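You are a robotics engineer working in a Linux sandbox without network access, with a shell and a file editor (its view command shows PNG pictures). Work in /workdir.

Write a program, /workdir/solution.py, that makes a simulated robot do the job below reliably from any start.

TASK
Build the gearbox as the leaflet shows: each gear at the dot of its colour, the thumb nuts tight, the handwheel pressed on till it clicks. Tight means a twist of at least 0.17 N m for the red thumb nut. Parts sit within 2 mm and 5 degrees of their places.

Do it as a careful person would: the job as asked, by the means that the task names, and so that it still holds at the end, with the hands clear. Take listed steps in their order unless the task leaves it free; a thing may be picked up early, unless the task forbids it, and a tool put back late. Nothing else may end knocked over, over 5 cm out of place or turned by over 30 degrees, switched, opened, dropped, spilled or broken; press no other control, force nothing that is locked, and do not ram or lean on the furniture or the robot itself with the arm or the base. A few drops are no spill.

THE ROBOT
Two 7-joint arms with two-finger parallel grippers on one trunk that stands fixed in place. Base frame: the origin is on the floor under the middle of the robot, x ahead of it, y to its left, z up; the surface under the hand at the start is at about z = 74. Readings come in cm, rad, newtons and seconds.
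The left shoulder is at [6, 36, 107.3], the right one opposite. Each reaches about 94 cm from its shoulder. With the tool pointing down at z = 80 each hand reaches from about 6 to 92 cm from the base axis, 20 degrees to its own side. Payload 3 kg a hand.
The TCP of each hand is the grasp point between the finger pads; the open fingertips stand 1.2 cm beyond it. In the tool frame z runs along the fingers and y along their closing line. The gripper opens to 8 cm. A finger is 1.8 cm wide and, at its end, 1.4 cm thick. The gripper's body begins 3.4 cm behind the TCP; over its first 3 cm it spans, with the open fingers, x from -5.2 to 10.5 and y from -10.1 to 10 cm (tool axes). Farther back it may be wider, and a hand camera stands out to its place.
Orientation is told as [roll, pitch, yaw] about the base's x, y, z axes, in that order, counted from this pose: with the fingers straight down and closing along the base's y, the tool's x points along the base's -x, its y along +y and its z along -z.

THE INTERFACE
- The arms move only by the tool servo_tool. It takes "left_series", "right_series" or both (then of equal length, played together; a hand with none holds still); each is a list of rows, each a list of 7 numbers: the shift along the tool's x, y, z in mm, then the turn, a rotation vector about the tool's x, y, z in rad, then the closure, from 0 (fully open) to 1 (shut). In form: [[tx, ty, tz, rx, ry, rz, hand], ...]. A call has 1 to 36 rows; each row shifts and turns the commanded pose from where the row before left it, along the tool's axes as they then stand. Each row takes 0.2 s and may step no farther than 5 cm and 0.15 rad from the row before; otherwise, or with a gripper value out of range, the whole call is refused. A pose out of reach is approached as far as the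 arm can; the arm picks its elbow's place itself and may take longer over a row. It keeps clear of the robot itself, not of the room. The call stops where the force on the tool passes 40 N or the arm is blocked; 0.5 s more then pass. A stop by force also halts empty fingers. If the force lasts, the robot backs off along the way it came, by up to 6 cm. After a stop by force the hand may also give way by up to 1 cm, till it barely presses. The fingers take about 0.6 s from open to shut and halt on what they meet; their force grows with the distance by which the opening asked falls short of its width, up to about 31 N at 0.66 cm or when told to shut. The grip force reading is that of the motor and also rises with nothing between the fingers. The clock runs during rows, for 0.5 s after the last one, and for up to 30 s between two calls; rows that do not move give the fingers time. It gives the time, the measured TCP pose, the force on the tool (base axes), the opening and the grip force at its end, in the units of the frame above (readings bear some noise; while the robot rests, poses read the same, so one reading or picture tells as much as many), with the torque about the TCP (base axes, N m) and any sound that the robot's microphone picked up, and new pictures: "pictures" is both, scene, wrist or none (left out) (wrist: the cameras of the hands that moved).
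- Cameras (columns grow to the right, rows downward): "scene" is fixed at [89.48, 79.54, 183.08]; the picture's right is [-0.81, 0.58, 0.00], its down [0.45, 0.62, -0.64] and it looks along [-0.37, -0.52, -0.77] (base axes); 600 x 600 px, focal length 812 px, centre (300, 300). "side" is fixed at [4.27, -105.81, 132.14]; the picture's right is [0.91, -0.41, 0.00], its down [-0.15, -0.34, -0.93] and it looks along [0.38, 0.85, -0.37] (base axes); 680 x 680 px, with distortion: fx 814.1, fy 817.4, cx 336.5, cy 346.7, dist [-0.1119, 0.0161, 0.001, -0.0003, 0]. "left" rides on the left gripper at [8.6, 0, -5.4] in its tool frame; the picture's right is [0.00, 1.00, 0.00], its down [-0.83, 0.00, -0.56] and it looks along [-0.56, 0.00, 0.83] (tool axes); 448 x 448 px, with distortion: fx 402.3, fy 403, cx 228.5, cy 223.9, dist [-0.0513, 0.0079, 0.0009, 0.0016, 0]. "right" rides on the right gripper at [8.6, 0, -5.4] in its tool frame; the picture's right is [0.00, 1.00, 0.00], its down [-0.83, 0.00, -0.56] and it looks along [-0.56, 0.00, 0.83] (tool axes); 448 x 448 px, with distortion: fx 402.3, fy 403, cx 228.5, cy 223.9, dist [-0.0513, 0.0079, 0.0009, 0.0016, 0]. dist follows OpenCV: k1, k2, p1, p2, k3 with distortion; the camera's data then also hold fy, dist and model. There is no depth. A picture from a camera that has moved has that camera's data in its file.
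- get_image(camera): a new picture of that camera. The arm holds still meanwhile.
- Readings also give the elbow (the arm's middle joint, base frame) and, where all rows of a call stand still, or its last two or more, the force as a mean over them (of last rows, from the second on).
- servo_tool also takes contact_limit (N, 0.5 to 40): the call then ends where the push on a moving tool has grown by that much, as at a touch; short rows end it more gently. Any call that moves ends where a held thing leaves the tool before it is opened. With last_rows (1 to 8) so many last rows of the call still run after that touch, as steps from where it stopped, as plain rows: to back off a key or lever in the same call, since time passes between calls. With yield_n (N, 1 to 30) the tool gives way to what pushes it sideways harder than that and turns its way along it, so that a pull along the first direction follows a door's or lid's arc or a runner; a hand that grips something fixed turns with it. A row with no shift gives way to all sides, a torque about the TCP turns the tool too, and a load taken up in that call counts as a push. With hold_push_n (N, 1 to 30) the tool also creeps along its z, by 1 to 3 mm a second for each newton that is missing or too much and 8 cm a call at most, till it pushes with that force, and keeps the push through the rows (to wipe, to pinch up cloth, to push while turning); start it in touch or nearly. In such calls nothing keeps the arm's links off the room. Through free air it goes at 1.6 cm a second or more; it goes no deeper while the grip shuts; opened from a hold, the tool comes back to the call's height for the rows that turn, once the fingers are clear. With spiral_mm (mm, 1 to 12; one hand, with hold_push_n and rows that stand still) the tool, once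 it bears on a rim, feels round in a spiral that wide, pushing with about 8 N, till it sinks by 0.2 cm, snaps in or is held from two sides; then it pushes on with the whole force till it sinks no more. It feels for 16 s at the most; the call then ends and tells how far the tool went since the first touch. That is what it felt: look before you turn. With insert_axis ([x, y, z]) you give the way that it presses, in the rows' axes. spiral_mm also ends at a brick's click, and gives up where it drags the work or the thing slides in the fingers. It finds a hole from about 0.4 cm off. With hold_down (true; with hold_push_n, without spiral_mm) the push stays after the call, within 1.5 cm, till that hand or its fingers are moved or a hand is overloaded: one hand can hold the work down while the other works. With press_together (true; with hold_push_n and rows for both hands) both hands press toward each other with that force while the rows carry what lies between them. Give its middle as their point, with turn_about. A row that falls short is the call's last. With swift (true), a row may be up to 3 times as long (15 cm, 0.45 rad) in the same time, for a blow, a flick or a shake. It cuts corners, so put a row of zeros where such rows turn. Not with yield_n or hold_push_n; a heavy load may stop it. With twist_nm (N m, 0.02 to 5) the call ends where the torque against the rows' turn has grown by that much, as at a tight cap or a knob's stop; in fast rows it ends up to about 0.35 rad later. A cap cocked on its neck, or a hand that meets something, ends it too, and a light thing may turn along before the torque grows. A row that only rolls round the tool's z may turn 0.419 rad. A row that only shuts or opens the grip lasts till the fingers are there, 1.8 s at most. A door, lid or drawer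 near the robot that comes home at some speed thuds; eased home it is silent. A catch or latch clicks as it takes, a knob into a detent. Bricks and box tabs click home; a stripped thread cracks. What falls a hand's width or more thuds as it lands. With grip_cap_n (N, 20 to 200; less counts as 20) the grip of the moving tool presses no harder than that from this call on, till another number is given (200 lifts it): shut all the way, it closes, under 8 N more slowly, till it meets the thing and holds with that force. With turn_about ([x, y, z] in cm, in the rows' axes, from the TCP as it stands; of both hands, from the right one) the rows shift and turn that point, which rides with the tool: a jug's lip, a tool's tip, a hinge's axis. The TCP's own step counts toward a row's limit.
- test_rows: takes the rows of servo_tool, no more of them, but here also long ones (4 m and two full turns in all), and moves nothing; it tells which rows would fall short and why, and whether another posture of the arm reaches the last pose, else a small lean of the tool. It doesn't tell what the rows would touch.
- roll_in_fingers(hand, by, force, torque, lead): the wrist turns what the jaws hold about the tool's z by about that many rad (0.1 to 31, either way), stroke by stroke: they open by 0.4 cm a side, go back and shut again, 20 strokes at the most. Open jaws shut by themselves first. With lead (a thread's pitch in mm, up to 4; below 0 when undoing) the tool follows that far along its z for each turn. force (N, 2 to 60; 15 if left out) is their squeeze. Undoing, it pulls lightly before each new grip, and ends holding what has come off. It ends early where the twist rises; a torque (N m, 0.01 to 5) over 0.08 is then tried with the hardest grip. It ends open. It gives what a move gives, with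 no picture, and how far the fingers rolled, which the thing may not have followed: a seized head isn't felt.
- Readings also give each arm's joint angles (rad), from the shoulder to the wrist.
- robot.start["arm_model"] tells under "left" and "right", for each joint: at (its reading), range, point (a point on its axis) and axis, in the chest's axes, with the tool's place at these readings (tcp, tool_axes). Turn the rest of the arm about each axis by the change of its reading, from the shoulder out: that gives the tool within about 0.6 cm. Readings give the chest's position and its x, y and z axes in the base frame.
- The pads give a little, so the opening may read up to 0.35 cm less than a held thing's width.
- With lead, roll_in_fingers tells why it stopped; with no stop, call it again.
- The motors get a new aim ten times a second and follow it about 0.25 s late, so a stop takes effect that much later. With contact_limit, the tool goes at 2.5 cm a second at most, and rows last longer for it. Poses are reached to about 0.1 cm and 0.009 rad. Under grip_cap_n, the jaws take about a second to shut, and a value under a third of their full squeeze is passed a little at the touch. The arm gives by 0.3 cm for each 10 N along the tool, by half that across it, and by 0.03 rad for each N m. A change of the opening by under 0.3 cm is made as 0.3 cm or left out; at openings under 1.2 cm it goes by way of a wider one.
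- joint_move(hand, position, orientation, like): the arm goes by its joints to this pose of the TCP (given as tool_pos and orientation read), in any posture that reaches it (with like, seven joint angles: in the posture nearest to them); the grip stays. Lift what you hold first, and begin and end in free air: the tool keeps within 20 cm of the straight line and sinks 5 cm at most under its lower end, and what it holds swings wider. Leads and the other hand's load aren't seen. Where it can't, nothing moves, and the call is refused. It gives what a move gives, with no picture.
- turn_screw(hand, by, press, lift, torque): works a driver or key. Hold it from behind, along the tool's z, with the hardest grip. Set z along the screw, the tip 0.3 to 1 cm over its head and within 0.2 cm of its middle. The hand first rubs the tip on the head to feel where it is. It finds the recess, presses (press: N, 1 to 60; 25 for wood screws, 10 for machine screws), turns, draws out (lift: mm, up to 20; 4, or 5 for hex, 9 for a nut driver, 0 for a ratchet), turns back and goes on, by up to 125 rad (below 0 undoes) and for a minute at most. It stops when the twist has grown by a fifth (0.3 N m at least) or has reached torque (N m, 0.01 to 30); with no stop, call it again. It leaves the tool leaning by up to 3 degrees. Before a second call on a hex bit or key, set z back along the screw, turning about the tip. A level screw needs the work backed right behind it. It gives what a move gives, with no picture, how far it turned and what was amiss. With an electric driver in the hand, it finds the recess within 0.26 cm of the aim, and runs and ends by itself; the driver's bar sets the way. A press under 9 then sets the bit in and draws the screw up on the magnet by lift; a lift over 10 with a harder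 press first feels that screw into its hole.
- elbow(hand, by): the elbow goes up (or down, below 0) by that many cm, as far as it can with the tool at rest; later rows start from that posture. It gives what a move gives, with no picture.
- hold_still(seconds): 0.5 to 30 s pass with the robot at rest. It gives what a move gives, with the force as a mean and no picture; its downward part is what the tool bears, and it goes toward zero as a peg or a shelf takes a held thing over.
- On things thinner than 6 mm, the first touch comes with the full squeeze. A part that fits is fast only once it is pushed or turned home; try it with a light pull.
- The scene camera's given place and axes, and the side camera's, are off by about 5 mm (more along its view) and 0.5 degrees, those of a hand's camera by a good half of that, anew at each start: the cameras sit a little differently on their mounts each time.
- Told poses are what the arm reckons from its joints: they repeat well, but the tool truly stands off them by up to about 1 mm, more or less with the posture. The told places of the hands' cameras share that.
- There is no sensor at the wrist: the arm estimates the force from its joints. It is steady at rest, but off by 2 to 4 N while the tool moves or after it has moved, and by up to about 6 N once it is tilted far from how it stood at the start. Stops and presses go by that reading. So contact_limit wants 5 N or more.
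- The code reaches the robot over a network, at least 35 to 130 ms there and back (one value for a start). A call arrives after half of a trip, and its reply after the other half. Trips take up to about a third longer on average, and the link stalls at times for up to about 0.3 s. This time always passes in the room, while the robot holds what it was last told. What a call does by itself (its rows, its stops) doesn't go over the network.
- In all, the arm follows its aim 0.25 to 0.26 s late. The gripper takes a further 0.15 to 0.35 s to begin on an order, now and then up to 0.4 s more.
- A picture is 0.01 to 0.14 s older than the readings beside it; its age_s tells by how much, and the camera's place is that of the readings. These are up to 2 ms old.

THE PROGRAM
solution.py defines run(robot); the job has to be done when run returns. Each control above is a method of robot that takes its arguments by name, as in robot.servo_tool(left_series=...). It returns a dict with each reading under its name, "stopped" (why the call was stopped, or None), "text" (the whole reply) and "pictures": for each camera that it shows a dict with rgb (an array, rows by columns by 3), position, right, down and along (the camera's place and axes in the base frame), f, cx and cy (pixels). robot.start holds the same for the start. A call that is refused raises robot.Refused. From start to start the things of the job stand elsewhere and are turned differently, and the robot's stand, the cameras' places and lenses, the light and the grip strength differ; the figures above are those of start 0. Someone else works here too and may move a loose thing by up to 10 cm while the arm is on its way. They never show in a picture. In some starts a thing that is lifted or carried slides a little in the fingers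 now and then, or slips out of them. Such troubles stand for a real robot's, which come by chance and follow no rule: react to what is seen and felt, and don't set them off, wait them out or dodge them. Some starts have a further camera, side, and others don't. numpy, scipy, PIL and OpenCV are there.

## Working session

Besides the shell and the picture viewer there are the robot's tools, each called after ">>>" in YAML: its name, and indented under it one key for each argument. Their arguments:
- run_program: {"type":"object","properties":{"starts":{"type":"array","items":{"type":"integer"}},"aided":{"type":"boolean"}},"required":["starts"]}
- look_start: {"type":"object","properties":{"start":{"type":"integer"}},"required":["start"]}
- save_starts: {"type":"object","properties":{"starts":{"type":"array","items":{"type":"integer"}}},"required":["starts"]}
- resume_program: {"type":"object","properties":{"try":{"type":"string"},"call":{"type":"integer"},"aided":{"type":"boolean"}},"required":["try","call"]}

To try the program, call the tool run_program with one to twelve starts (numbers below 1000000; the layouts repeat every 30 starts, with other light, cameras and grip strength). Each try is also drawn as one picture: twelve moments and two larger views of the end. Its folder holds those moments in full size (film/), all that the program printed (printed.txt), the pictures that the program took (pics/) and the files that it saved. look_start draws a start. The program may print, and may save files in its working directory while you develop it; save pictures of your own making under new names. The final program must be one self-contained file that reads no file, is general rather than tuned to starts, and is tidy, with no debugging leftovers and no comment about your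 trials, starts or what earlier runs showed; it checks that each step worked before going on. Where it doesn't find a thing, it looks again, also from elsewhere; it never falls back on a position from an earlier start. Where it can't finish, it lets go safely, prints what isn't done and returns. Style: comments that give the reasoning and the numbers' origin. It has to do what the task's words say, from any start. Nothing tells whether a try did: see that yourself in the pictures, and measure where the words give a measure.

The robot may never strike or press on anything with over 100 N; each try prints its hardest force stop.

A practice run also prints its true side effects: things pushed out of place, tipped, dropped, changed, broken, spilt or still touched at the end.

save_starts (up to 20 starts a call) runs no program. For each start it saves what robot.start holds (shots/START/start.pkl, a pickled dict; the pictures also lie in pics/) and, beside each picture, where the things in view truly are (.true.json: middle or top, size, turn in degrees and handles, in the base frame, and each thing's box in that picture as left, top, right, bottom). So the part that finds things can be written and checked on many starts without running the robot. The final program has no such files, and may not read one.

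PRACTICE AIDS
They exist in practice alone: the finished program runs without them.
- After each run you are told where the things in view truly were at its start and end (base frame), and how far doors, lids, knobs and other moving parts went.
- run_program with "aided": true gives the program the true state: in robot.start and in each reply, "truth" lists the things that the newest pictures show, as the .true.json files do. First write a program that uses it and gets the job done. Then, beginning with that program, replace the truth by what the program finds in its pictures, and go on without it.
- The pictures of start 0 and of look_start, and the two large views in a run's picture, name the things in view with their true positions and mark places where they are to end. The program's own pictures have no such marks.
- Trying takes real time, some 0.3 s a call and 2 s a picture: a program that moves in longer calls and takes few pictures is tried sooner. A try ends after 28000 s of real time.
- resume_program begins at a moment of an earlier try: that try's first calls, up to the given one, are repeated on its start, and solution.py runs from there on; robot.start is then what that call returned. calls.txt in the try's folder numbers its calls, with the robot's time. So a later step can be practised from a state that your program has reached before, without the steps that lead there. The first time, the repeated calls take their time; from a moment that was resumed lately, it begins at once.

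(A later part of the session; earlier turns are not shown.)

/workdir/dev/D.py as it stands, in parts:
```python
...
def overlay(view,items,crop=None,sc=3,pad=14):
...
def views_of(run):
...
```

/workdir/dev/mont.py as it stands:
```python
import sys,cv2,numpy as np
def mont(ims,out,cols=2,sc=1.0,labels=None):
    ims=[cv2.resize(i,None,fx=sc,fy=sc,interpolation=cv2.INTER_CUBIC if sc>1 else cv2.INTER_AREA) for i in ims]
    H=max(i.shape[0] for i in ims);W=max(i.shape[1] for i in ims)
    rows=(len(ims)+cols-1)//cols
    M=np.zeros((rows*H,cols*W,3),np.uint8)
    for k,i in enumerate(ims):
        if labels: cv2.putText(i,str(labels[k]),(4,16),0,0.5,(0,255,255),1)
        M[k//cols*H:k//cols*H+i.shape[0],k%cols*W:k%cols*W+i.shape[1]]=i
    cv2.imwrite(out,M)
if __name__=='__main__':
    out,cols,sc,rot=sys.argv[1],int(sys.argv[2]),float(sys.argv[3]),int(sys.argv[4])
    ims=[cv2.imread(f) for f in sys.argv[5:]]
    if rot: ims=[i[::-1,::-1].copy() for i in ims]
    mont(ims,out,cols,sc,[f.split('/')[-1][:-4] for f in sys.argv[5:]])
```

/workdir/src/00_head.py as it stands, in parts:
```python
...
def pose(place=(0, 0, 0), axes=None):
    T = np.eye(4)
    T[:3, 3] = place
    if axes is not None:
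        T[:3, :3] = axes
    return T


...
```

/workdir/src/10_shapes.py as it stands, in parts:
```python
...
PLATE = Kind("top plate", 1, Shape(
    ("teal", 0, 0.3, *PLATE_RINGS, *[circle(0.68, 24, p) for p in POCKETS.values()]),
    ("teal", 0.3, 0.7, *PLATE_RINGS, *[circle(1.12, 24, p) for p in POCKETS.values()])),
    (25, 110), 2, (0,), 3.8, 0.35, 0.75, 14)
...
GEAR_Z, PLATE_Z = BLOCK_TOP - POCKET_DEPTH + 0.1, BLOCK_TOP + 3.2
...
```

View /workdir/runs/018_start9/film.png

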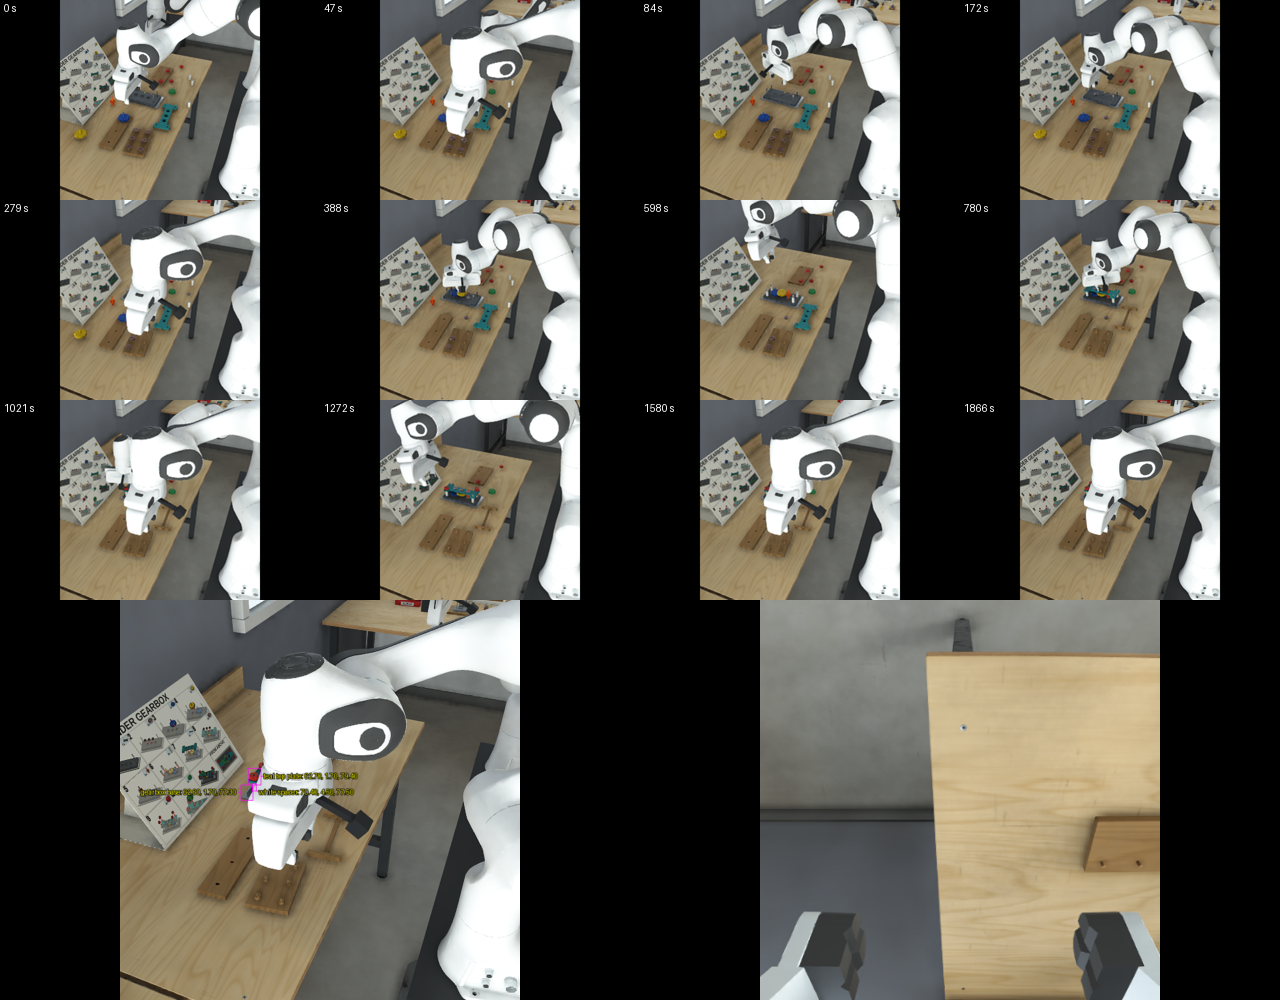

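```bash
cd /workdir && dev/calls 018_start9 753 772 260; dev/calls 018_start13 714 727 260; grep -ih -E "click|sound|thud|crack" runs/018*/log.txt | cut -c1-60,150-400 | head; ls -l --time-style=+%H:%M runs/018_start13/state_*.pkl | awk '{print $6,$7}' | sed 's/runs.*state_//' | sort | tr '\n' ' '
```

```text
[753] joint r 0 t 1693.9 p [58.7, 1.71, 89.03] [0.0, 0.0, 0.141] F [0.0, -0.4, 0.0] w 3.98 40.7 
[754] servo r 1 t 1694.7 p [58.75, 1.64, 87.75] [0.0, 0.0, 0.141] F [-0.9, -0.5, 1.0] w 3.98 41.1 
[755] look right sight_seat<lower
[755] REGARD [-0.03 0.04 0.81] by [-0. 0.01 0. ] [ 0. -0. -0.] like 0.98
[755] TRACK [-0.05 -0.03 0. ] -0.1
[755] LEAN [0.03 0.04 0. ]
[756] servo r 2 {'cl': 10} t 1697.1 p [58.65, 1.64, 83.35] [0.0, 0.002, 0.143] F [0.3, -0.2, 1.5] w 3.97 40.6 
[757] servo r 8 {'cl': 8} t 1699.5 p [58.73, 1.68, 82.06] [0.0, 0.002, 0.143] F [-0.4, -1.2, 2.3] w 3.97 41.2 STOP8 touch
[757] SINK handwheel True [0.08 0.05 0.31]
[758] servo r 1 t 1700.5 p [58.6, 1.65, 82.06] [0.0, 0.002, 0.143] F [-0.3, -2.0, 1.0] w 4.97 0.0 
[759] servo r 3 t 1701.6 p [58.62, 1.65, 88.04] [0.0, 0.002, 0.143] F [-1.0, -0.7, 0.7] w 4.97 0.0 
[760] look right press<secure
[760] TRACK [0.04 0. 0. ] 0.1
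[761] servo r 1 t 1702.9 p [58.63, 1.67, 88.04] [0.0, 0.002, 0.143] F [-0.9, -0.7, 0.8] w 1.17 0.0 
[762] joint r 0 t 1704.6 p [58.74, 1.61, 87.69] [0.0, 0.002, 0.799] F [-0.3, -0.9, 1.2] w 1.17 0.0 
[763] servo r 2 {'cl': 10} t 1706.5 p [58.72, 1.72, 84.36] [0.0, 0.002, 0.797] F [-2.2, -1.4, 2.4] w 1.17 0.1 
[764] servo r 1 t 1707.2 p [58.71, 1.71, 84.35] [0.0, 0.002, 0.797] F [-2.2, -1.5, 2.2] w 1.17 0.0 
[765] servo r 8 {'cl': 8} t 1709.6 p [58.75, 1.76, 83.09] [-0.002, -0.003, 0.803] F [-1.0, 0.1, 3.0] w 1.17 0.1 STOP8 touch
[766] servo r 9 {'hp': 29, } t 1711.9 p [58.75, 1.73, 82.93] [-0.003, -0.012, 0.803] F [-2.8, -4.0, 28.4] w 1.17 0.0 heard: snap
[767] servo r 5 {'hp': 3, } t 1713.5 p [58.71, 1.71, 82.97] [-0.002, -0.004, 0.803] F [-0.3, -2.4, 3.1] w 1.17 0.0 
[768] servo r 4 {'hp': 29, 'spiral_mm': 1.5, } t 1730.4 p [58.79, 1.72, 82.96] [0.002, -0.007, 0.792] F [-3.0, 0.0, 9.3] w 1.19 0.6 the right tool went since the first touch: [0.05, -0.01, 0.0]
[769] servo r 5 {'hp': 3, } t 1732.0 p [58.76, 1.64, 83.0] [0.003, -0.007, 0.801] F [0.1, -0.5, 1.7] w 1.19 0.5 
[770] servo r 4 {'hp': 29, 'spiral_mm': 3, } t 1749.1 p [58.59, 1.51, 82.96] [0.005, -0.012, 0.771] F [0.2, 3.7, 9.0] w 1.19 0.7 the right tool went since the first touch: [-0.23, -0.19, -0.01]
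[770] PRESSED handwheel [-0.119 -0.158 0.275] 
[771] servo r 5 {'hp': 3, } t 1750.7 p [58.49, 1.36, 82.99] [0.002, -0.007, 0.789] F [-0.3, -1.3, 2.9] w 1.18 0.3 
[772] servo r 3 t 1751.8 p [58.69, 1.67, 89.66] [-0.003, 0.004, 0.798] F [-1.3, -1.6, 0.8] w 1.17 0.1 
[714] servo r 1 t 1723.4 p [62.46, 4.83, 87.61] [-0.005, -0.005, 1.464] F [0.7, 1.7, 2.0] w 3.98 30.6 
[715] look right sight_seat<lower
[715] REGARD [ 0. -0. 0.81] by [-0. -0.01 0. ] [0. 0. 0.] like 0.95
[715] TRACK [0.11 0.03 0.05] 0.3
[715] LEAN [-0.02 0.06 0. ]
[716] servo r 2 {'cl': 10} t 1725.9 p [62.54, 4.83, 83.31] [-0.005, -0.007, 1.464] F [0.5, 2.3, 2.0] w 3.98 31.0 
[717] servo r 8 {'cl': 8} t 1728.3 p [62.62, 4.81, 82.11] [0.003, -0.007, 1.464] F [-0.3, 1.3, 1.8] w 3.98 30.8 STOP8 touch
[717] SINK handwheel True [0.03 0.03 0.39]
[718] servo r 1 t 1729.4 p [62.62, 4.82, 82.1] [0.003, 0.002, 1.465] F [-0.3, 0.9, 1.3] w 4.99 0.1 
[719] servo r 3 t 1730.6 p [62.63, 4.77, 88.06] [0.005, 0.002, 1.465] F [-0.4, 1.5, -4.4] w 4.99 0.0 
[720] look right press<secure
[720] TRACK [ 0.01 -0.14 0. ] 0.1
[721] servo r 1 t 1732.0 p [62.65, 4.78, 88.1] [0.003, 0.002, 1.465] F [0.0, 1.5, -3.8] w 1.19 0.1 
[722] joint r 0 t 1733.7 p [62.63, 4.62, 87.68] [0.002, -0.002, 2.124] F [-1.7, 1.7, 1.2] w 1.19 0.0 
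[723] servo r 2 {'cl': 10} t 1735.6 p [62.59, 4.63, 84.3] [0.002, -0.002, 2.12] F [0.5, 3.2, 2.4] w 1.19 0.1 
[724] servo r 8 {'cl': 8} t 1738.0 p [62.6, 4.7, 83.06] [-0.002, 0.002, 2.113] F [1.3, 3.0, 1.4] w 1.19 0.7 STOP8 touch
[725] servo r 9 {'hp': 29, } t 1740.4 p [62.6, 4.71, 82.86] [-0.014, 0.0, 2.114] F [-3.6, 0.8, 28.9] w 1.19 0.1 heard: snap
[725] PRESSED handwheel [0.002 0.071 0.207] 
[726] servo r 5 {'hp': 3, } t 1742.0 p [62.61, 4.69, 82.9] [-0.002, 0.002, 2.113] F [0.6, 2.8, 3.5] w 1.19 0.1 
[727] servo r 3 t 1743.2 p [62.52, 4.65, 89.53] [0.0, 0.002, 2.122] F [1.7, 1.8, -1.4] w 1.19 0.1 
21:36 survey.pkl 21:37 0.pkl 21:38 1.pkl 21:39 2.pkl 21:40 3.pkl 21:40 4.pkl 21:41 5.pkl 21:41 6.pkl 21:42 7.pkl 21:43 8.pkl 21:43 9.pkl 21:44 10.pkl 21:46 11.pkl 21:49 12.pkl 21:52 13.pkl 22:07 14.pkl 22:18 15.pkl 22:29 16.pkl 22:48 17.pkl 22:50 18.pkl 
```

```bash
cd /workdir && cat > /tmp/a.py <<'E'
exec(open('dev/D.py').read())
ims=[];L=[]
for run in ('018_start9','018_start13'):
    V=views_of(run)
    W=[v for v in V if v.load=='handwheel'][-1:]+V[-3:]
    for v in W:
        ims.append(v.rgb[:,:,::-1].copy()); L.append(f'{run} {v.n}')
mont(ims,'v/a.png',4,0.8,L)
E
python /tmp/a.py
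```

```text
(no output)
```

View /workdir/v/a.png

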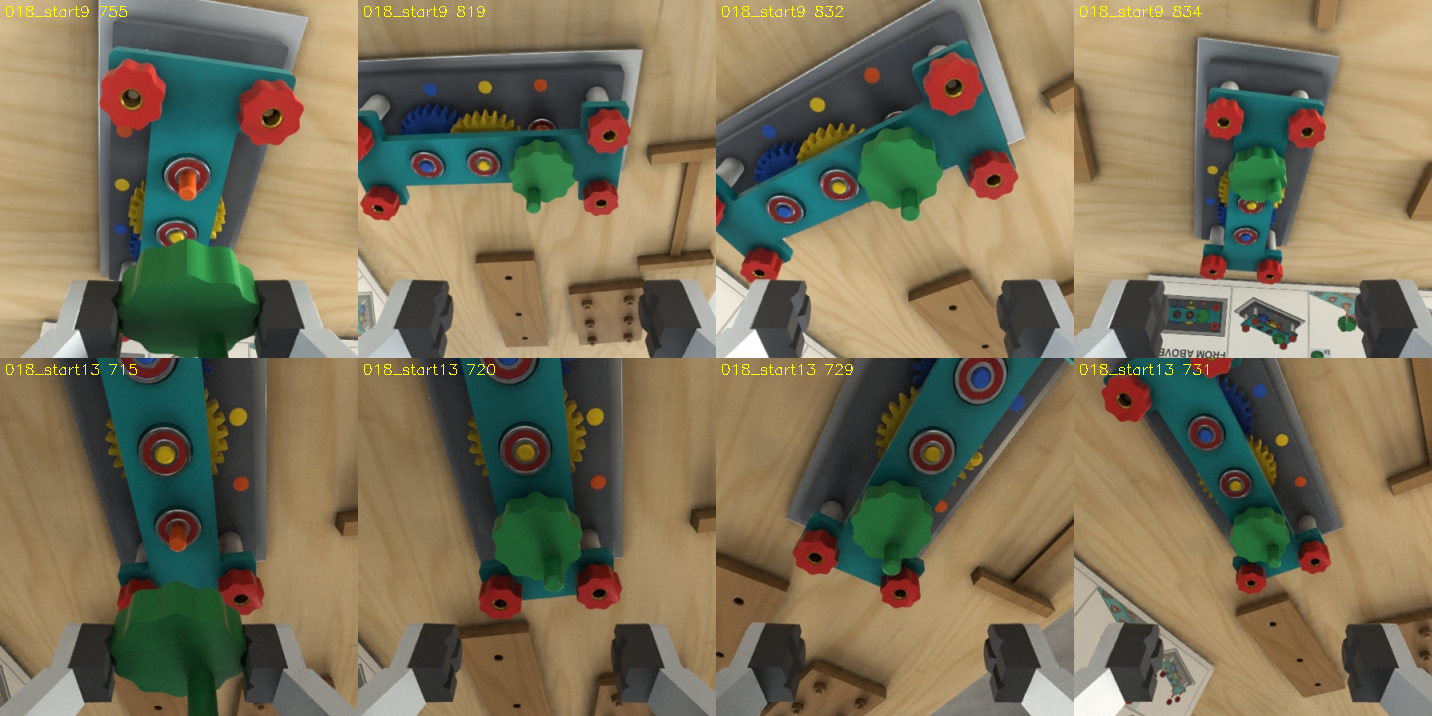

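```bash
cd /workdir; grep -h "roll_" runs/018*/log.txt | sed -E "s/'lead.*0.25\}//; s/ +/ /g; s/the twist at the wrist rose to the torque asked for/TW/; s/fingers rolled/rolled/" | cut -c1-190 | head -40; dev/lg 018_start13 | sed -n '/^.635/,/^.644/p'
```

```text
[590] roll_ r 0 {'by': 25, t 886.5 p [59.97, 13.52, 81.43] [0.007, 0.0, -1.412] F [1.0, -1.3, -0.3] T [0.3, 0.16, -0.15] w 3.53 0.1 rolled: 19.199 | strokes: 7
[591] roll_ r 0 {'by': 25, t 946.5 p [59.97, 13.55, 81.15] [-0.005, -0.003, -1.246] F [1.6, 0.2, 0.7] T [0.06, 0.16, 0.07] w 3.53 0.0 rolled: 15.533 | strokes: 6
[592] roll_ r 0 {'by': 25, t 971.5 p [60.0, 13.47, 81.07] [-0.002, 0.002, -0.473] F [0.9, 0.2, 1.2] T [0.0, 0.24, -0.14] w 3.57 0.2 rolled: 2.601 | strokes: 3 | stopped: TW
[617] roll_ r 0 {'by': 25, t 1061.7 p [65.06, -2.17, 81.45] [0.005, 0.016, -1.564] F [0.5, -0.7, 1.2] T [0.08, 0.14, -0.26] w 3.53 0.1 rolled: 18.151 | strokes: 7
[618] roll_ r 0 {'by': 25, t 1122.2 p [65.01, -2.24, 81.13] [0.01, 0.005, -1.573] F [0.6, 0.3, 0.7] T [0.05, 0.16, -0.24] w 3.53 0.1 rolled: 15.708 | strokes: 6
[619] roll_ r 0 {'by': 25, t 1156.6 p [64.97, -2.29, 81.09] [-0.005, -0.009, 1.335] F [0.4, 0.1, 1.5] T [0.14, 0.13, -0.03] w 3.49 0.0 rolled: 4.014 | strokes: 4 | stopped: TW
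[643] roll_ r 0 {'by': 1.5707963267948966, t 1196.1 p [65.33, 13.36, 81.88] [-0.002, 0.0, -0.67] F [-1.5, -0.7, -0.2] T [0.07, -0.18, -0.04] w 3.51 0.1 rolled: 1.571 | strokes: 2
[644] roll_ r 0 {'by': 1.5707963267948966, t 1209.6 p [65.28, 13.34, 81.87] [-0.002, -0.003, -1.197] F [0.3, 0.7, -0.7] T [0.17, 0.2, -0.2] w 3.56 0.0 rolled: 1.571 | strokes: 2
[645] roll_ r 0 {'by': 1.5707963267948966, t 1230.9 p [65.35, 13.34, 81.85] [-0.005, -0.007, -0.679] F [1.1, -1.4, 0.1] T [0.12, 0.28, -0.03] w 3.72 0.0 rolled: 1.571 | strokes: 2
[646] roll_ r 0 {'by': 1.5707963267948966, t 1244.8 p [65.34, 13.33, 81.83] [-0.001, -0.007, -1.197] F [1.6, -1.1, 1.6] T [0.19, 0.36, -0.08] w 3.56 0.0 rolled: 1.571 | strokes: 2
[647] roll_ r 0 {'by': 1.5707963267948966, t 1265.8 p [65.38, 13.3, 81.84] [-0.004, 0.0, -0.675] F [0.8, -0.2, 0.4] T [0.07, 0.15, -0.07] w 3.72 0.0 rolled: 1.571 | strokes: 2
[648] roll_ r 0 {'by': 1.5707963267948966, t 1279.6 p [65.35, 13.32, 81.82] [-0.005, -0.002, -1.202] F [1.4, -0.9, 0.3] T [0.08, 0.31, -0.31] w 3.56 0.0 rolled: 1.571 | strokes: 2
[649] roll_ r 0 {'by': 1.5707963267948966, t 1301.3 p [65.35, 13.32, 81.84] [-0.003, 0.005, -0.682] F [0.8, -0.7, 2.1] T [0.1, 0.18, -0.2] w 3.72 0.0 rolled: 1.571 | strokes: 2
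[650] roll_ r 0 {'by': 1.5707963267948966, t 1315.1 p [65.34, 13.26, 81.82] [-0.005, 0.003, -1.201] F [0.1, -0.4, -0.8] T [0.12, 0.16, -0.1] w 3.56 0.1 rolled: 1.571 | strokes: 2
[651] roll_ r 0 {'by': 1.5707963267948966, t 1336.1 p [65.28, 13.29, 81.82] [0.002, 0.009, -0.675] F [0.1, -0.8, 1.5] T [0.04, 0.1, -0.17] w 3.72 0.0 rolled: 1.571 | strokes: 2
[652] roll_ r 0 {'by': 1.5707963267948966, t 1350.0 p [65.36, 13.32, 81.8] [0.002, 0.005, -1.201] F [0.3, 0.2, -0.4] T [0.07, 0.14, -0.07] w 3.56 0.1 rolled: 1.571 | strokes: 2
[653] roll_ r 0 {'by': 1.5707963267948966, t 1371.3 p [65.32, 13.33, 81.81] [0.011, 0.009, -0.679] F [-0.2, -1.2, 0.6] T [0.32, -0.01, -0.06] w 3.72 0.1 rolled: 1.571 | strokes: 2
[654] roll_ r 0 {'by': 1.5707963267948966, t 1385.1 p [65.35, 13.29, 81.76] [0.007, 0.009, -1.208] F [0.7, -1.7, 0.4] T [0.2, 0.2, -0.03] w 3.56 0.0 rolled: 1.571 | strokes: 2
[655] roll_ r 0 {'by': 1.5707963267948966, t 1406.5 p [65.42, 13.24, 81.71] [0.011, 0.004, -0.689] F [-0.4, -0.2, 1.0] T [-0.1, -0.01, -0.18] w 3.72 0.0 rolled: 1.571 | strokes: 2
[656] roll_ r 0 {'by': 1.5707963267948966, t 1420.0 p [65.4, 13.33, 81.69] [0.009, 0.007, -1.213] F [-0.1, -0.8, 0.4] T [0.04, 0.06, -0.15] w 3.56 0.1 rolled: 1.571 | strokes: 2
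[657] roll_ r 0 {'by': 1.5707963267948966, t 1441.3 p [65.42, 13.37, 81.7] [0.01, 0.0, -0.688] F [0.7, -1.0, 0.8] T [0.24, 0.14, -0.13] w 3.72 0.0 rolled: 1.571 | strokes: 2
[658] roll_ r 0 {'by': 1.5707963267948966, t 1455.2 p [65.4, 13.38, 81.66] [0.009, -0.002, -1.215] F [-0.3, -0.8, -1.0] T [0.06, 0.08, -0.14] w 3.56 0.0 rolled: 1.571 | strokes: 2
[659] roll_ r 0 {'by': 1.5707963267948966, t 1476.5 p [65.4, 13.33, 81.64] [0.009, -0.01, -0.698] F [0.9, -0.9, -0.2] T [0.16, 0.28, -0.18] w 3.72 0.1 rolled: 1.571 | strokes: 2
[660] roll_ r 0 {'by': 1.5707963267948966, t 1490.3 p [65.43, 13.27, 81.56] [0.01, -0.003, -1.215] F [0.3, -0.9, 0.8] T [0.03, 0.31, -0.07] w 3.56 0.0 rolled: 1.571 | strokes: 2
[661] roll_ r 0 {'by': 1.5707963267948966, t 1511.7 p [65.4, 13.29, 81.52] [0.004, -0.01, -0.693] F [-1.2, 0.2, 0.8] T [0.05, 0.03, -0.15] w 3.72 0.1 rolled: 1.571 | strokes: 2
[662] roll_ r 0 {'by': 1.5707963267948966, t 1525.5 p [65.4, 13.3, 81.47] [0.005, -0.009, -1.214] F [-0.6, -0.6, 1.4] T [0.24, 0.13, -0.15] w 3.56 0.0 rolled: 1.571 | strokes: 2
[663] roll_ r 0 {'by': 1.5707963267948966, t 1546.8 p [65.39, 13.28, 81.5] [-0.003, -0.01, -0.691] F [1.2, -1.2, -0.2] T [0.42, 0.16, -0.17] w 3.72 0.0 rolled: 1.571 | strokes: 2
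[664] roll_ r 0 {'by': 1.5707963267948966, t 1560.4 p [65.43, 13.19, 81.47] [-0.002, -0.01, -1.217] F [0.2, 0.8, 0.4] T [0.08, 0.11, -0.04] w 3.56 0.1 rolled: 1.571 | strokes: 2
[665] roll_ r 0 {'by': 1.5707963267948966, t 1581.4 p [65.36, 13.27, 81.44] [-0.005, -0.007, -0.695] F [0.0, -0.3, -0.1] T [0.32, 0.13, -0.03] w 3.72 0.0 rolled: 1.571 | strokes: 2
[666] roll_ r 0 {'by': 1.5707963267948966, t 1595.2 p [65.41, 13.28, 81.43] [-0.005, -0.01, -1.218] F [-0.9, -2.0, 1.7] T [0.43, -0.01, -0.07] w 3.49 0.1 rolled: 1.571 | strokes: 2
[667] roll_ r 0 {'by': 1.5707963267948966, t 1616.8 p [65.39, 13.26, 81.41] [-0.007, 0.002, -0.059] F [0.8, 0.5, 0.6] T [-0.01, 0.12, 0.05] w 3.63 0.0 rolled: 0.716 | strokes: 2 | stopped: T
[509] roll_ r 0 {'by': 25, t 797.3 p [65.68, -6.64, 81.7] [-0.011, -0.007, -1.7] F [-1.6, 2.0, 0.4] T [-0.06, -0.27, 0.3] w 3.52 0.1 rolled: 18.85 | strokes: 7
[510] roll_ r 0 {'by': 25, t 857.5 p [65.68, -6.64, 81.52] [-0.012, 0.005, -1.71] F [-0.2, 1.2, 0.2] T [0.03, -0.2, 0.16] w 3.52 0.0 rolled: 15.708 | strokes: 6
[511] roll_ r 0 {'by': 25, t 927.3 p [65.6, -6.57, 81.46] [0.003, -0.004, 1.232] F [0.9, 1.5, -0.3] T [-0.1, 0.03, 0.29] w 3.56 0.1 rolled: 9.338 | strokes: 8
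[562] roll_ r 0 {'by': 25, t 999.5 p [65.62, -6.75, 81.39] [0.005, 0.009, 1.115] F [1.9, 2.0, 0.5] T [-0.01, 0.17, 0.16] w 3.52 0.1 rolled: 0.017 | strokes: 2 | stopped: TW
[586] roll_ r 0 {'by': 25, t 1095.1 p [59.78, 8.79, 81.77] [0.005, -0.011, -1.43] F [-0.6, 2.3, 1.2] T [-0.03, -0.06, 0.25] w 3.52 0.1 rolled: 18.85 | strokes: 7
[587] roll_ r 0 {'by': 25, t 1155.4 p [59.82, 8.79, 81.49] [-0.01, -0.012, -1.438] F [-0.5, 0.7, 0.6] T [-0.07, -0.03, 0.17] w 3.52 0.0 rolled: 15.708 | strokes: 6
[588] roll_ r 0 {'by': 25, t 1210.7 p [59.78, 8.74, 81.46] [0.0, 0.019, 1.43] F [-0.4, 2.6, 0.8] T [-0.22, -0.01, 0.18] w 3.52 0.1 rolled: 6.318 | strokes: 7 | stopped: TW
[610] roll_ r 0 {'by': 25, t 1304.3 p [60.29, -6.84, 81.64] [0.009, 0.004, -1.913] F [1.4, -1.1, 0.5] T [0.26, 0.31, 0.37] w 3.52 0.2 rolled: 19.199 | strokes: 7
[611] roll_ r 0 {'by': 25, t 1364.7 p [60.27, -6.83, 81.36] [-0.002, -0.005, -1.745] F [0.3, 3.0, 1.4] T [-0.25, 0.0, 0.32] w 3.52 0.1 rolled: 15.533 | strokes: 6
[635] SINK thumb nut True [-0.05 -0.01  0.57]
[643] TRACK [ 0.03 -0.33  0.  ] 0.2
[643] SITS thumb nut [-0.066  0.417 -0.123] 0.8 0.95 0.93
[643] PRINT Trying again: the thumb nut is not in its seat.
[681] STOCK [('bearing', 0), ('blue gear', 0), ('yellow gear', 0), ('orange pinion', 0), ('spacer', 0), ('top plate', 0), ('thumb nut', 1), ('handwheel', 1)] [0. 0. 0.]
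[686] INSPECT left thumb nut [65.    8.88 80.48] lean 0
[686] TRACK [-0.19  0.26 -0.05] 0.2
[698] TRACK [ 0.06 -0.03  0.  ] -0.4
[698] SITS thumb nut [-0.073  0.092 -0.063] 1.1 0.91 0.84
[698] FILLED 17 thumb nut cpu 10
[703] INSPECT right handwheel [ 63.92 -29.07  75.44] lean 0
[711] REGARD [0.01 0.01 0.81] by [-0.01  0.01 -0.01] [0. 0. 0.] like 0.96
[711] PICKED right handwheel pitch 0 [ 0.   -0.    0.75] 3.98
[715] REGARD [ 0.   -0.    0.81] by [-0.   -0.01  0.  ] [0. 0. 0.] like 0.95
[715] TRACK [0.11 0.03 0.05] 0.3
[715] LEAN [-0.02  0.06  0.  ]
[717] SINK handwheel True [0.03 0.03 0.39]
[720] TRACK [ 0.01 -0.14  0.  ] 0.1
[725] PRESSED handwheel [0.002 0.071 0.207] 
[731] TRACK [-0.02  0.18  0.  ] -0.1
[731] SITS handwheel [0.025 0.093 0.213] 0.4 0.98 0.95
[731] FILLED 18 handwheel cpu 2
[732] PRINT The gearbox is built.
```

```bash
cd /workdir && for r in 0 5; do dev/lg 018_start$r "INSPECT.*nut" | tail -5; done; cat > /tmp/a.py <<'E'
exec(open('dev/D.py').read())
ims=[];L=[]
for run in ('018_start0','018_start5'):
    V=[v for v in views_of(run) if 'inspect' in v.tag]
    for v in V[-2:]:
        ims.append(v.rgb[:,:,::-1].copy()); L.append(f'{run} {v.n}')
V=views_of('018_start13')
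for v in V:
    if v.n in (641,643): ims.append(overlay(v,[(PLATE.shape,v.base@pose([0,0,PLATE_Z]))],(0,0,448,448),1)); L.append(f'13 {v.n}')
mont(ims,'v/a.png',3,0.9,L)
E
python /tmp/a.py
```

```text
[722] INSPECT right thumb nut [66.93 -8.77 74.67] lean 7
[766] INSPECT right thumb nut [66.91 -8.75 74.59] lean 5
[810] INSPECT right thumb nut [66.91 -8.74 74.59] lean 6
[854] INSPECT right thumb nut [66.87 -8.78 74.63] lean 0
[896] INSPECT right thumb nut [66.93 -8.73 74.52] lean 0
[656] INSPECT right thumb nut [ 55.61 -12.86  74.79] lean 177
[698] INSPECT right thumb nut [ 55.62 -12.86  74.81] lean 178
[740] INSPECT right thumb nut [ 55.6  -12.84  74.83] lean 177
[782] INSPECT right thumb nut [ 55.61 -12.87  74.83] lean 178
[824] INSPECT right thumb nut [ 55.62 -12.83  74.81] lean 177
```

View /workdir/v/a.png

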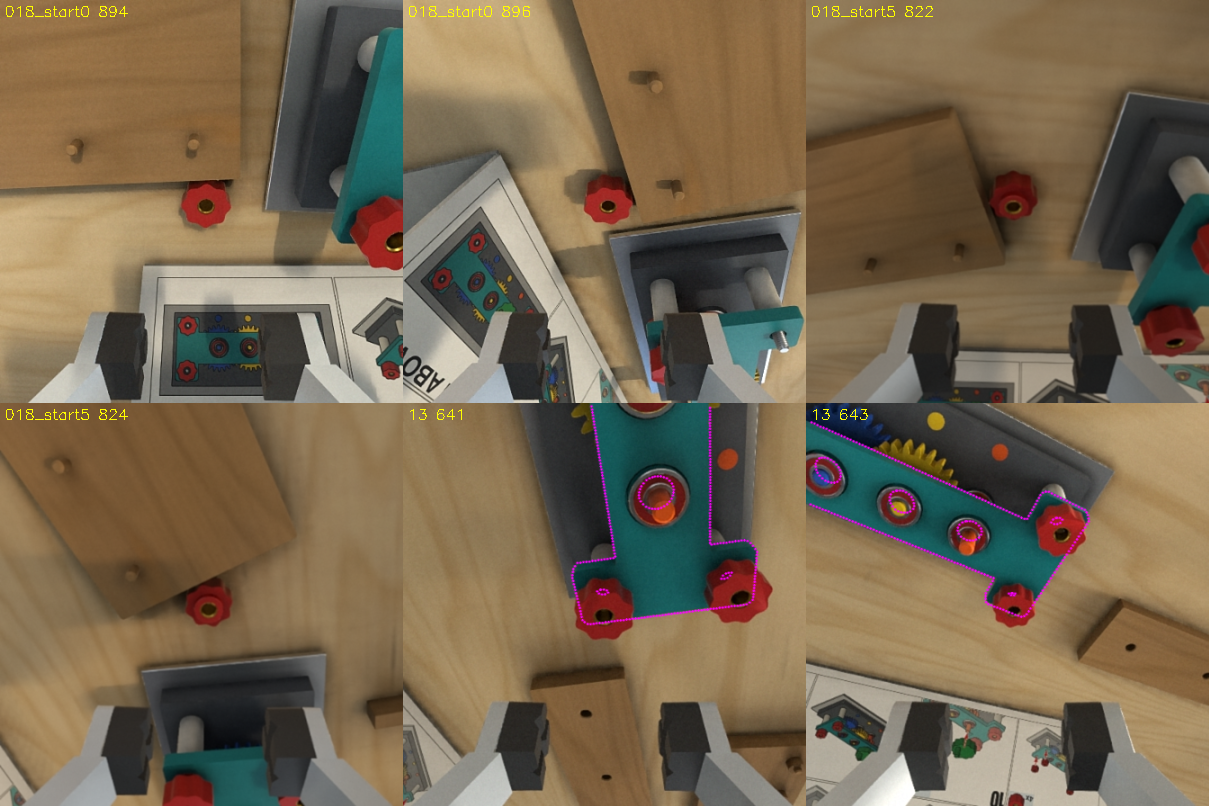

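```bash
cd /workdir && wc -l src/*.py && cat src/00_head.py src/10_shapes.py
```

```text
   93 src/00_head.py
  197 src/10_shapes.py
  290 src/20_view.py
  192 src/25_find.py
  147 src/30_arm.py
  225 src/40_bench.py
  258 src/50_hands.py
  337 src/60_job.py
 1739 total
"""Builds the rewinder gearbox in the order of its leaflet.

Bearings into the base; blue, yellow and orange gear; spacers; top plate; bearings into
the plate; thumb nuts; handwheel. Everything is found with the two hand cameras, by
fitting the parts' outlines to the pictures. Each part is looked at before the grasp, in
the fingers, and again where it was put.

Lengths are in cm, angles in rad and forces in N, all in the base frame. A pose is a
4 x 4 matrix. The parts' sizes were measured in calibrated close-up pictures.
"""
from copy import copy
from dataclasses import dataclass
from functools import cached_property
from itertools import combinations, product

import cv2
import numpy as np
from scipy.spatial import cKDTree
from scipy.spatial.transform import Rotation

# ---------------------------------------------------------------- geometry

EX, EY, UP = np.eye(3)
DOWN = np.diag([-1.0, 1.0, -1.0])  # the tool's axes at orientation [0, 0, 0]
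BENCH_Z = 74.0  # as told for the surface; the base's dots correct it for each arm
rad = np.radians
norm = np.linalg.norm


def turn(vector):
    return cv2.Rodrigues(np.asarray(vector, float))[0]


def turn_of(matrix):
    return Rotation.from_matrix(matrix).as_rotvec()


def swing(a, b):
    """The smallest turn, as a vector, that takes the direction a into b."""
    axis = np.cross(a, b)
    if norm(axis) < 1e-9:
        return np.zeros(3) if a @ b > 0 else np.pi * unit(np.cross(a, [0.6, 0.8, 0.1]))
    return unit(axis) * np.arctan2(norm(axis), a @ b)


def unit(v):
    return v / np.maximum(norm(v, axis=-1, keepdims=True), 1e-12)


def wrap(angle, period=2 * np.pi):
    return (angle + period / 2) % period - period / 2


def heading(v):
    return np.arctan2(v[1], v[0])


def pose(place=(0, 0, 0), axes=None):
    T = np.eye(4)
    T[:3, 3] = place
    if axes is not None:
        T[:3, :3] = axes
    return T


def upright(place, yaw=0.0):
    return pose(place, turn(UP * yaw))


def inverse(T):
    return pose(-T[:3, :3].T @ T[:3, 3], T[:3, :3].T)


def apply(T, points):
    return np.asarray(points, float) @ T[:3, :3].T + T[:3, 3]


def raised(T, height):
    return pose(UP * height) @ T


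def lean_of(T):
    """Angle between a pose's z axis and the vertical."""
    return np.arccos(np.clip(T[2, 2], -1, 1))


def circle(radius, count=40, centre=(0, 0)):
    a = np.arange(count) * 2 * np.pi / count
    return np.c_[np.cos(a), np.sin(a)] * radius + centre


def at_height(ring, z):
    return np.c_[ring, np.full(len(ring), z)]

# ---------------------------------------------------------------- the things of the job

def toothed(count, profile):
    """A ring that repeats a profile of (share of the pitch, radius) pairs."""
    share, radius = np.tile(np.array(profile, float), (count, 1)).T
    a = (np.repeat(np.arange(count), len(profile)) + share) * 2 * np.pi / count
    return np.c_[np.cos(a), np.sin(a)] * radius[:, None]


def teeth(count, radius):
    """A gear's rim, with a tooth on the x axis."""
    return toothed(count, [(-0.3, radius - 0.39), (-0.09, radius), (0.09, radius),
                           (0.3, radius - 0.39)])


def lobes(count, outer, inner):
    """A knob's rim, with a lobe on the x axis."""
    share = np.arange(6) / 6
    return toothed(count, np.c_[share, inner + (outer - inner) * np.cos(np.pi * share) ** 2])


def polygon(corners):
    """A ring through the corners, in steps short enough to follow the lens's bending."""
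    pairs = zip(np.array(corners, float), np.roll(corners, -1, 0))
    return np.concatenate([np.linspace(a, b, int(norm(b - a) / 0.5) + 1, endpoint=False)
                           for a, b in pairs])


def mirrored(quarter, centre=(0, 0)):
    """The ring that has these corners (from the x axis to the y axis) in each quadrant."""
    half = list(quarter) + [(-x, y) for x, y in quarter[::-1]]
    return polygon(half + [(-x, -y) for x, y in half]) + centre


class Shape:
    """Prisms along a thing's own z axis: (colour, from z, to z, outline, holes...).

    Prisms of colour None can't be told from their background and only count as
    obstacles. An insert is a disc of another colour on both ends of the thing.
    """

    def __init__(self, *prisms, insert=None):
        self.prisms, self.insert = {}, insert
        walls, tops = {}, []
        for colour, low, high, *rings in prisms:
            self.prisms.setdefault(colour, []).append(
                [np.array([at_height(ring, z) for z in sorted({low, high})]) for ring in rings])
            levels = np.linspace(low, high, int((high - low) / 0.4 + 1.99))
            walls.setdefault(colour, []).extend(at_height(r, z) for r in rings for z in levels)
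            rim = rings[0].astype(np.float32)
            grid = product(*[np.arange(a + 0.3, b, 0.6) for a, b in zip(rim.min(0), rim.max(0))])
            tops += [(*p, high) for p in grid if cv2.pointPolygonTest(rim, p, False) > 0]
        self.prisms.pop(None, None)
        self.walls = {colour: np.concatenate(points) for colour, points in walls.items()}
        self.cloud = np.concatenate([*self.walls.values(), np.reshape(tops, (-1, 3))])
        self.ends = self.cloud[:, 2].min(), self.cloud[:, 2].max()
        self.middle = UP * np.mean(self.ends)
        self.radius = norm(self.cloud - self.middle, axis=1).max()

    def facing_insert(self, viewpoint):
        """The insert's ring as seen from a point in the thing's own frame (may be empty)."""
        beyond = viewpoint[2] - self.middle[2]
        if self.insert is None or abs(beyond) < np.ptp(self.ends):
            return np.zeros((0, 3))
        return at_height(self.insert, self.ends[int(beyond > 0)])


def gear(colour, length, *levels):
    """Journals of radius 0.37 at both ends, a collar between, and the toothed levels."""
    return Shape((colour, 0, length, circle(0.37, 20)), (colour, 0.6, 3.3, circle(0.57, 20)),
                 *[(colour, *level) for level in levels])


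# The base's frame: origin on the bench, x from the blue dot to the orange, dots toward +y.
POCKETS = {"blue": (-3.85, 0), "yellow": (0, 0), "orange": (3.85, 0)}
STUDS = list(product((-7.8, 7.8), (-2.7, 2.7)))
BLOCK_TOP, STUD_TOP, POCKET_DEPTH = 1.9, 6.6, 0.4
FLANGE, BLOCK = mirrored([(11, 5.4)]), mirrored([(9.6, 4.38)])
DOT_PRISMS = [(colour, BLOCK_TOP, BLOCK_TOP, circle(0.45, 24, (x, 3.6)))
              for colour, (x, _) in POCKETS.items()]
DOTS = Shape(*DOT_PRISMS)
# The base's walls mirror the bench, so only its two top faces count as grey.
BASE = Shape(*DOT_PRISMS, ("grey", 0.5, 0.5, FLANGE), ("grey", BLOCK_TOP, BLOCK_TOP, BLOCK),
             (None, 0, 0.5, FLANGE), (None, 0.5, BLOCK_TOP, BLOCK),
             *[(None, BLOCK_TOP, STUD_TOP, circle(0.3, 8, stud)) for stud in STUDS])
PLATE_RINGS = [mirrored([(9.2, 3.58), (8.98, 3.8), (6.62, 3.8), (6.4, 3.58), (6.4, 1.9)]),
               *[circle(0.36, 16, stud) for stud in STUDS]]
RACK_TOP = 1.4
RACKS = [Shape(("rack", 0, RACK_TOP, mirrored([(11.1, 3.5)]))),
         Shape(("rack", 0, RACK_TOP, mirrored([(10.1, 4.8)])),
               *[(None, RACK_TOP, 2.3, circle(0.25, 6, (x, y)))
                 for x in (-8.1, -2.7, 2.7, 8.1) for y in (-2.4, 2.4)]),
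         Shape(("rack", 0, RACK_TOP, mirrored([(7.5, 4.8)]))),
         Shape(("rack", 0, RACK_TOP, mirrored([(8.4, 4.2), (7.2, 4.2), (7.2, 0.6)])))]
# The leaflet is an A3 sheet that leans back by 30 degrees; origin mid-way on its lower edge.
LEAFLET = Shape(("grey", 0, 0, mirrored([(14.85, 21)], (14.85, 0))))
LEAFLET_SLOPE = pose(UP * 0.3, turn(-EY * rad(60)))


@dataclass(eq=False)
class Kind:
    name: str
    count: int
    shape: Shape
    area: tuple  # least and most cm2 of its colour that a camera can see
    order: int  # it looks the same so many times in a turn (0: round)
    leans: tuple  # degrees by which it may lean when at rest
    width: float  # across the place where it is gripped
    hold: float  # height of that place over its foot
    depth: float  # how far that place lies beyond the TCP
    slant: float  # degrees by which the hand may lean while it fits the part

    @property
    def colour(self):
        return next(iter(self.shape.prisms))


BEARING = Kind("bearing", 6, Shape(("seal", 0.68, 0.68, circle(0.92, 32), circle(0.6, 24)),
                                   (None, 0, 0.7, circle(1.1, 20))),
               (0.4, 3.0), 0, (0,), 2.2, 0.5, 0.97, 8)
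BLUE = Kind("blue gear", 1, gear("blue", 4.65, (0.95, 1.92, teeth(26, 2.77))),
            (8, 34), 26, (0, 21, 131), 0.74, 4.15, 0.6, 24)
YELLOW = Kind("yellow gear", 1, gear("yellow", 4.68, (0.95, 2.1, teeth(12, 1.37)),
                                     (2.13, 3.1, teeth(26, 2.77))),
              (8, 34), 26, (0, 41, 147), 0.74, 4.15, 0.6, 24)
PINION = Kind("orange pinion", 1, gear("orange", 5.72, (2.13, 3.1, teeth(12, 1.37))),
              (2.5, 12), 12, (0, 64, 90, 110), 0.74, 4.9, 0.3, 50)
SPACER = Kind("spacer", 4, Shape(("white", 0, 3.2, circle(0.7, 24))),
              (1.2, 7), 0, (0, 65, 90), 1.4, 2.45, 0.45, 50)
PLATE = Kind("top plate", 1, Shape(
    ("teal", 0, 0.3, *PLATE_RINGS, *[circle(0.68, 24, p) for p in POCKETS.values()]),
    ("teal", 0.3, 0.7, *PLATE_RINGS, *[circle(1.12, 24, p) for p in POCKETS.values()])),
    (25, 110), 2, (0,), 3.8, 0.35, 0.75, 14)
NUT = Kind("thumb nut", 4, Shape(("red", 0, 0.41, circle(0.69, 24)),
                                 ("red", 0.41, 1.5, lobes(8, 1.21, 1.06)), insert=circle(0.42, 16)),
           (2.2, 7), 8, (0, 30, 60, 90, 120, 150, 180), 2.3, 0.95, 0.6, 4)
WHEEL = Kind("handwheel", 1, Shape(("green", 0, 1.25, lobes(10, 2.09, 1.88)),
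                                   ("green", 1.25, 2.78, circle(0.44, 20, (1.2, 0)))),
             (5, 21), 1, (0, 25, 90, 150), 4.0, 0.7, 0.75, 8)
KINDS = [BEARING, BLUE, YELLOW, PINION, SPACER, PLATE, NUT, WHEEL]


@dataclass(eq=False)
class Thing:
    shape: Shape
    pose: np.ndarray
    kind: Kind = None  # None for what stands fixed
    fitted: bool = False  # it is in its place in the gearbox

    @property
    def middle(self):
        return apply(self.pose, self.shape.middle)

    @property
    def cloud(self):
        return apply(self.pose, self.shape.cloud)


@dataclass(eq=False)
class Seat:
    kind: Kind
    place: tuple  # of the part's foot, in the base's frame
    entry: float  # on its way down, the part can first meet something this far over it
    home: float  # a part that gets this near to it may be let go


def tip_of(gear_kind):
    """The chamfered top of a gear's shaft, which is all that shows over the plate."""
    top, colour = gear_kind.shape.ends[1], gear_kind.colour
    return Shape((colour, top - 0.55, top - 0.05, circle(0.38, 20)),
                 (colour, top, top, circle(0.32, 20)))


# The stack: a shaft's collar rests on its bearing, the spacers on the block, the plate on
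# the spacers, the nuts on the plate, and the wheel just over the pinion's top bearing.
GEARS = [BLUE, YELLOW, PINION]
GEAR_Z, PLATE_Z = BLOCK_TOP - POCKET_DEPTH + 0.1, BLOCK_TOP + 3.2
SEATS = [
    *[Seat(BEARING, (*p, BLOCK_TOP - POCKET_DEPTH), POCKET_DEPTH, 0.6) for p in POCKETS.values()],
    *[Seat(kind, (*POCKETS[kind.colour], GEAR_Z), 0.6 if kind is BLUE else 1.0, 0.3)
      for kind in GEARS],
    *[Seat(SPACER, (*stud, BLOCK_TOP), STUD_TOP - BLOCK_TOP, 0.6) for stud in STUDS],
    Seat(PLATE, (0, 0, PLATE_Z), GEAR_Z + PINION.shape.ends[1] - PLATE_Z, 0.3),
    *[Seat(BEARING, (*POCKETS[kind.colour], PLATE_Z + 0.3),
           GEAR_Z + kind.shape.ends[1] - PLATE_Z - 0.3, 0) for kind in GEARS],
    *[Seat(NUT, (*STUDS[n], PLATE_Z + 0.7), STUD_TOP - PLATE_Z - 0.7, 0.85) for n in (0, 3, 1, 2)],
    Seat(WHEEL, (*POCKETS["orange"], PLATE_Z + 1.05), 1.25, 0.9)]


def finger_boxes(opening):
    """Both fingers in the tool's frame, each a pad and a stem that slants outward."""
    for near, far, wide, top, bottom in ((0, 1.4, 0.9, -0.7, 1.2), (0.7, 2.0, 1.0, -1.7, -0.6),
                                         (1.2, 2.7, 1.05, -3.4, -1.7)):
        for side in (1, -1):
            a, b = sorted(side * (opening / 2 + d) for d in (near, far))
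            yield np.array([-wide, a, top]), np.array([wide, b, bottom])
```

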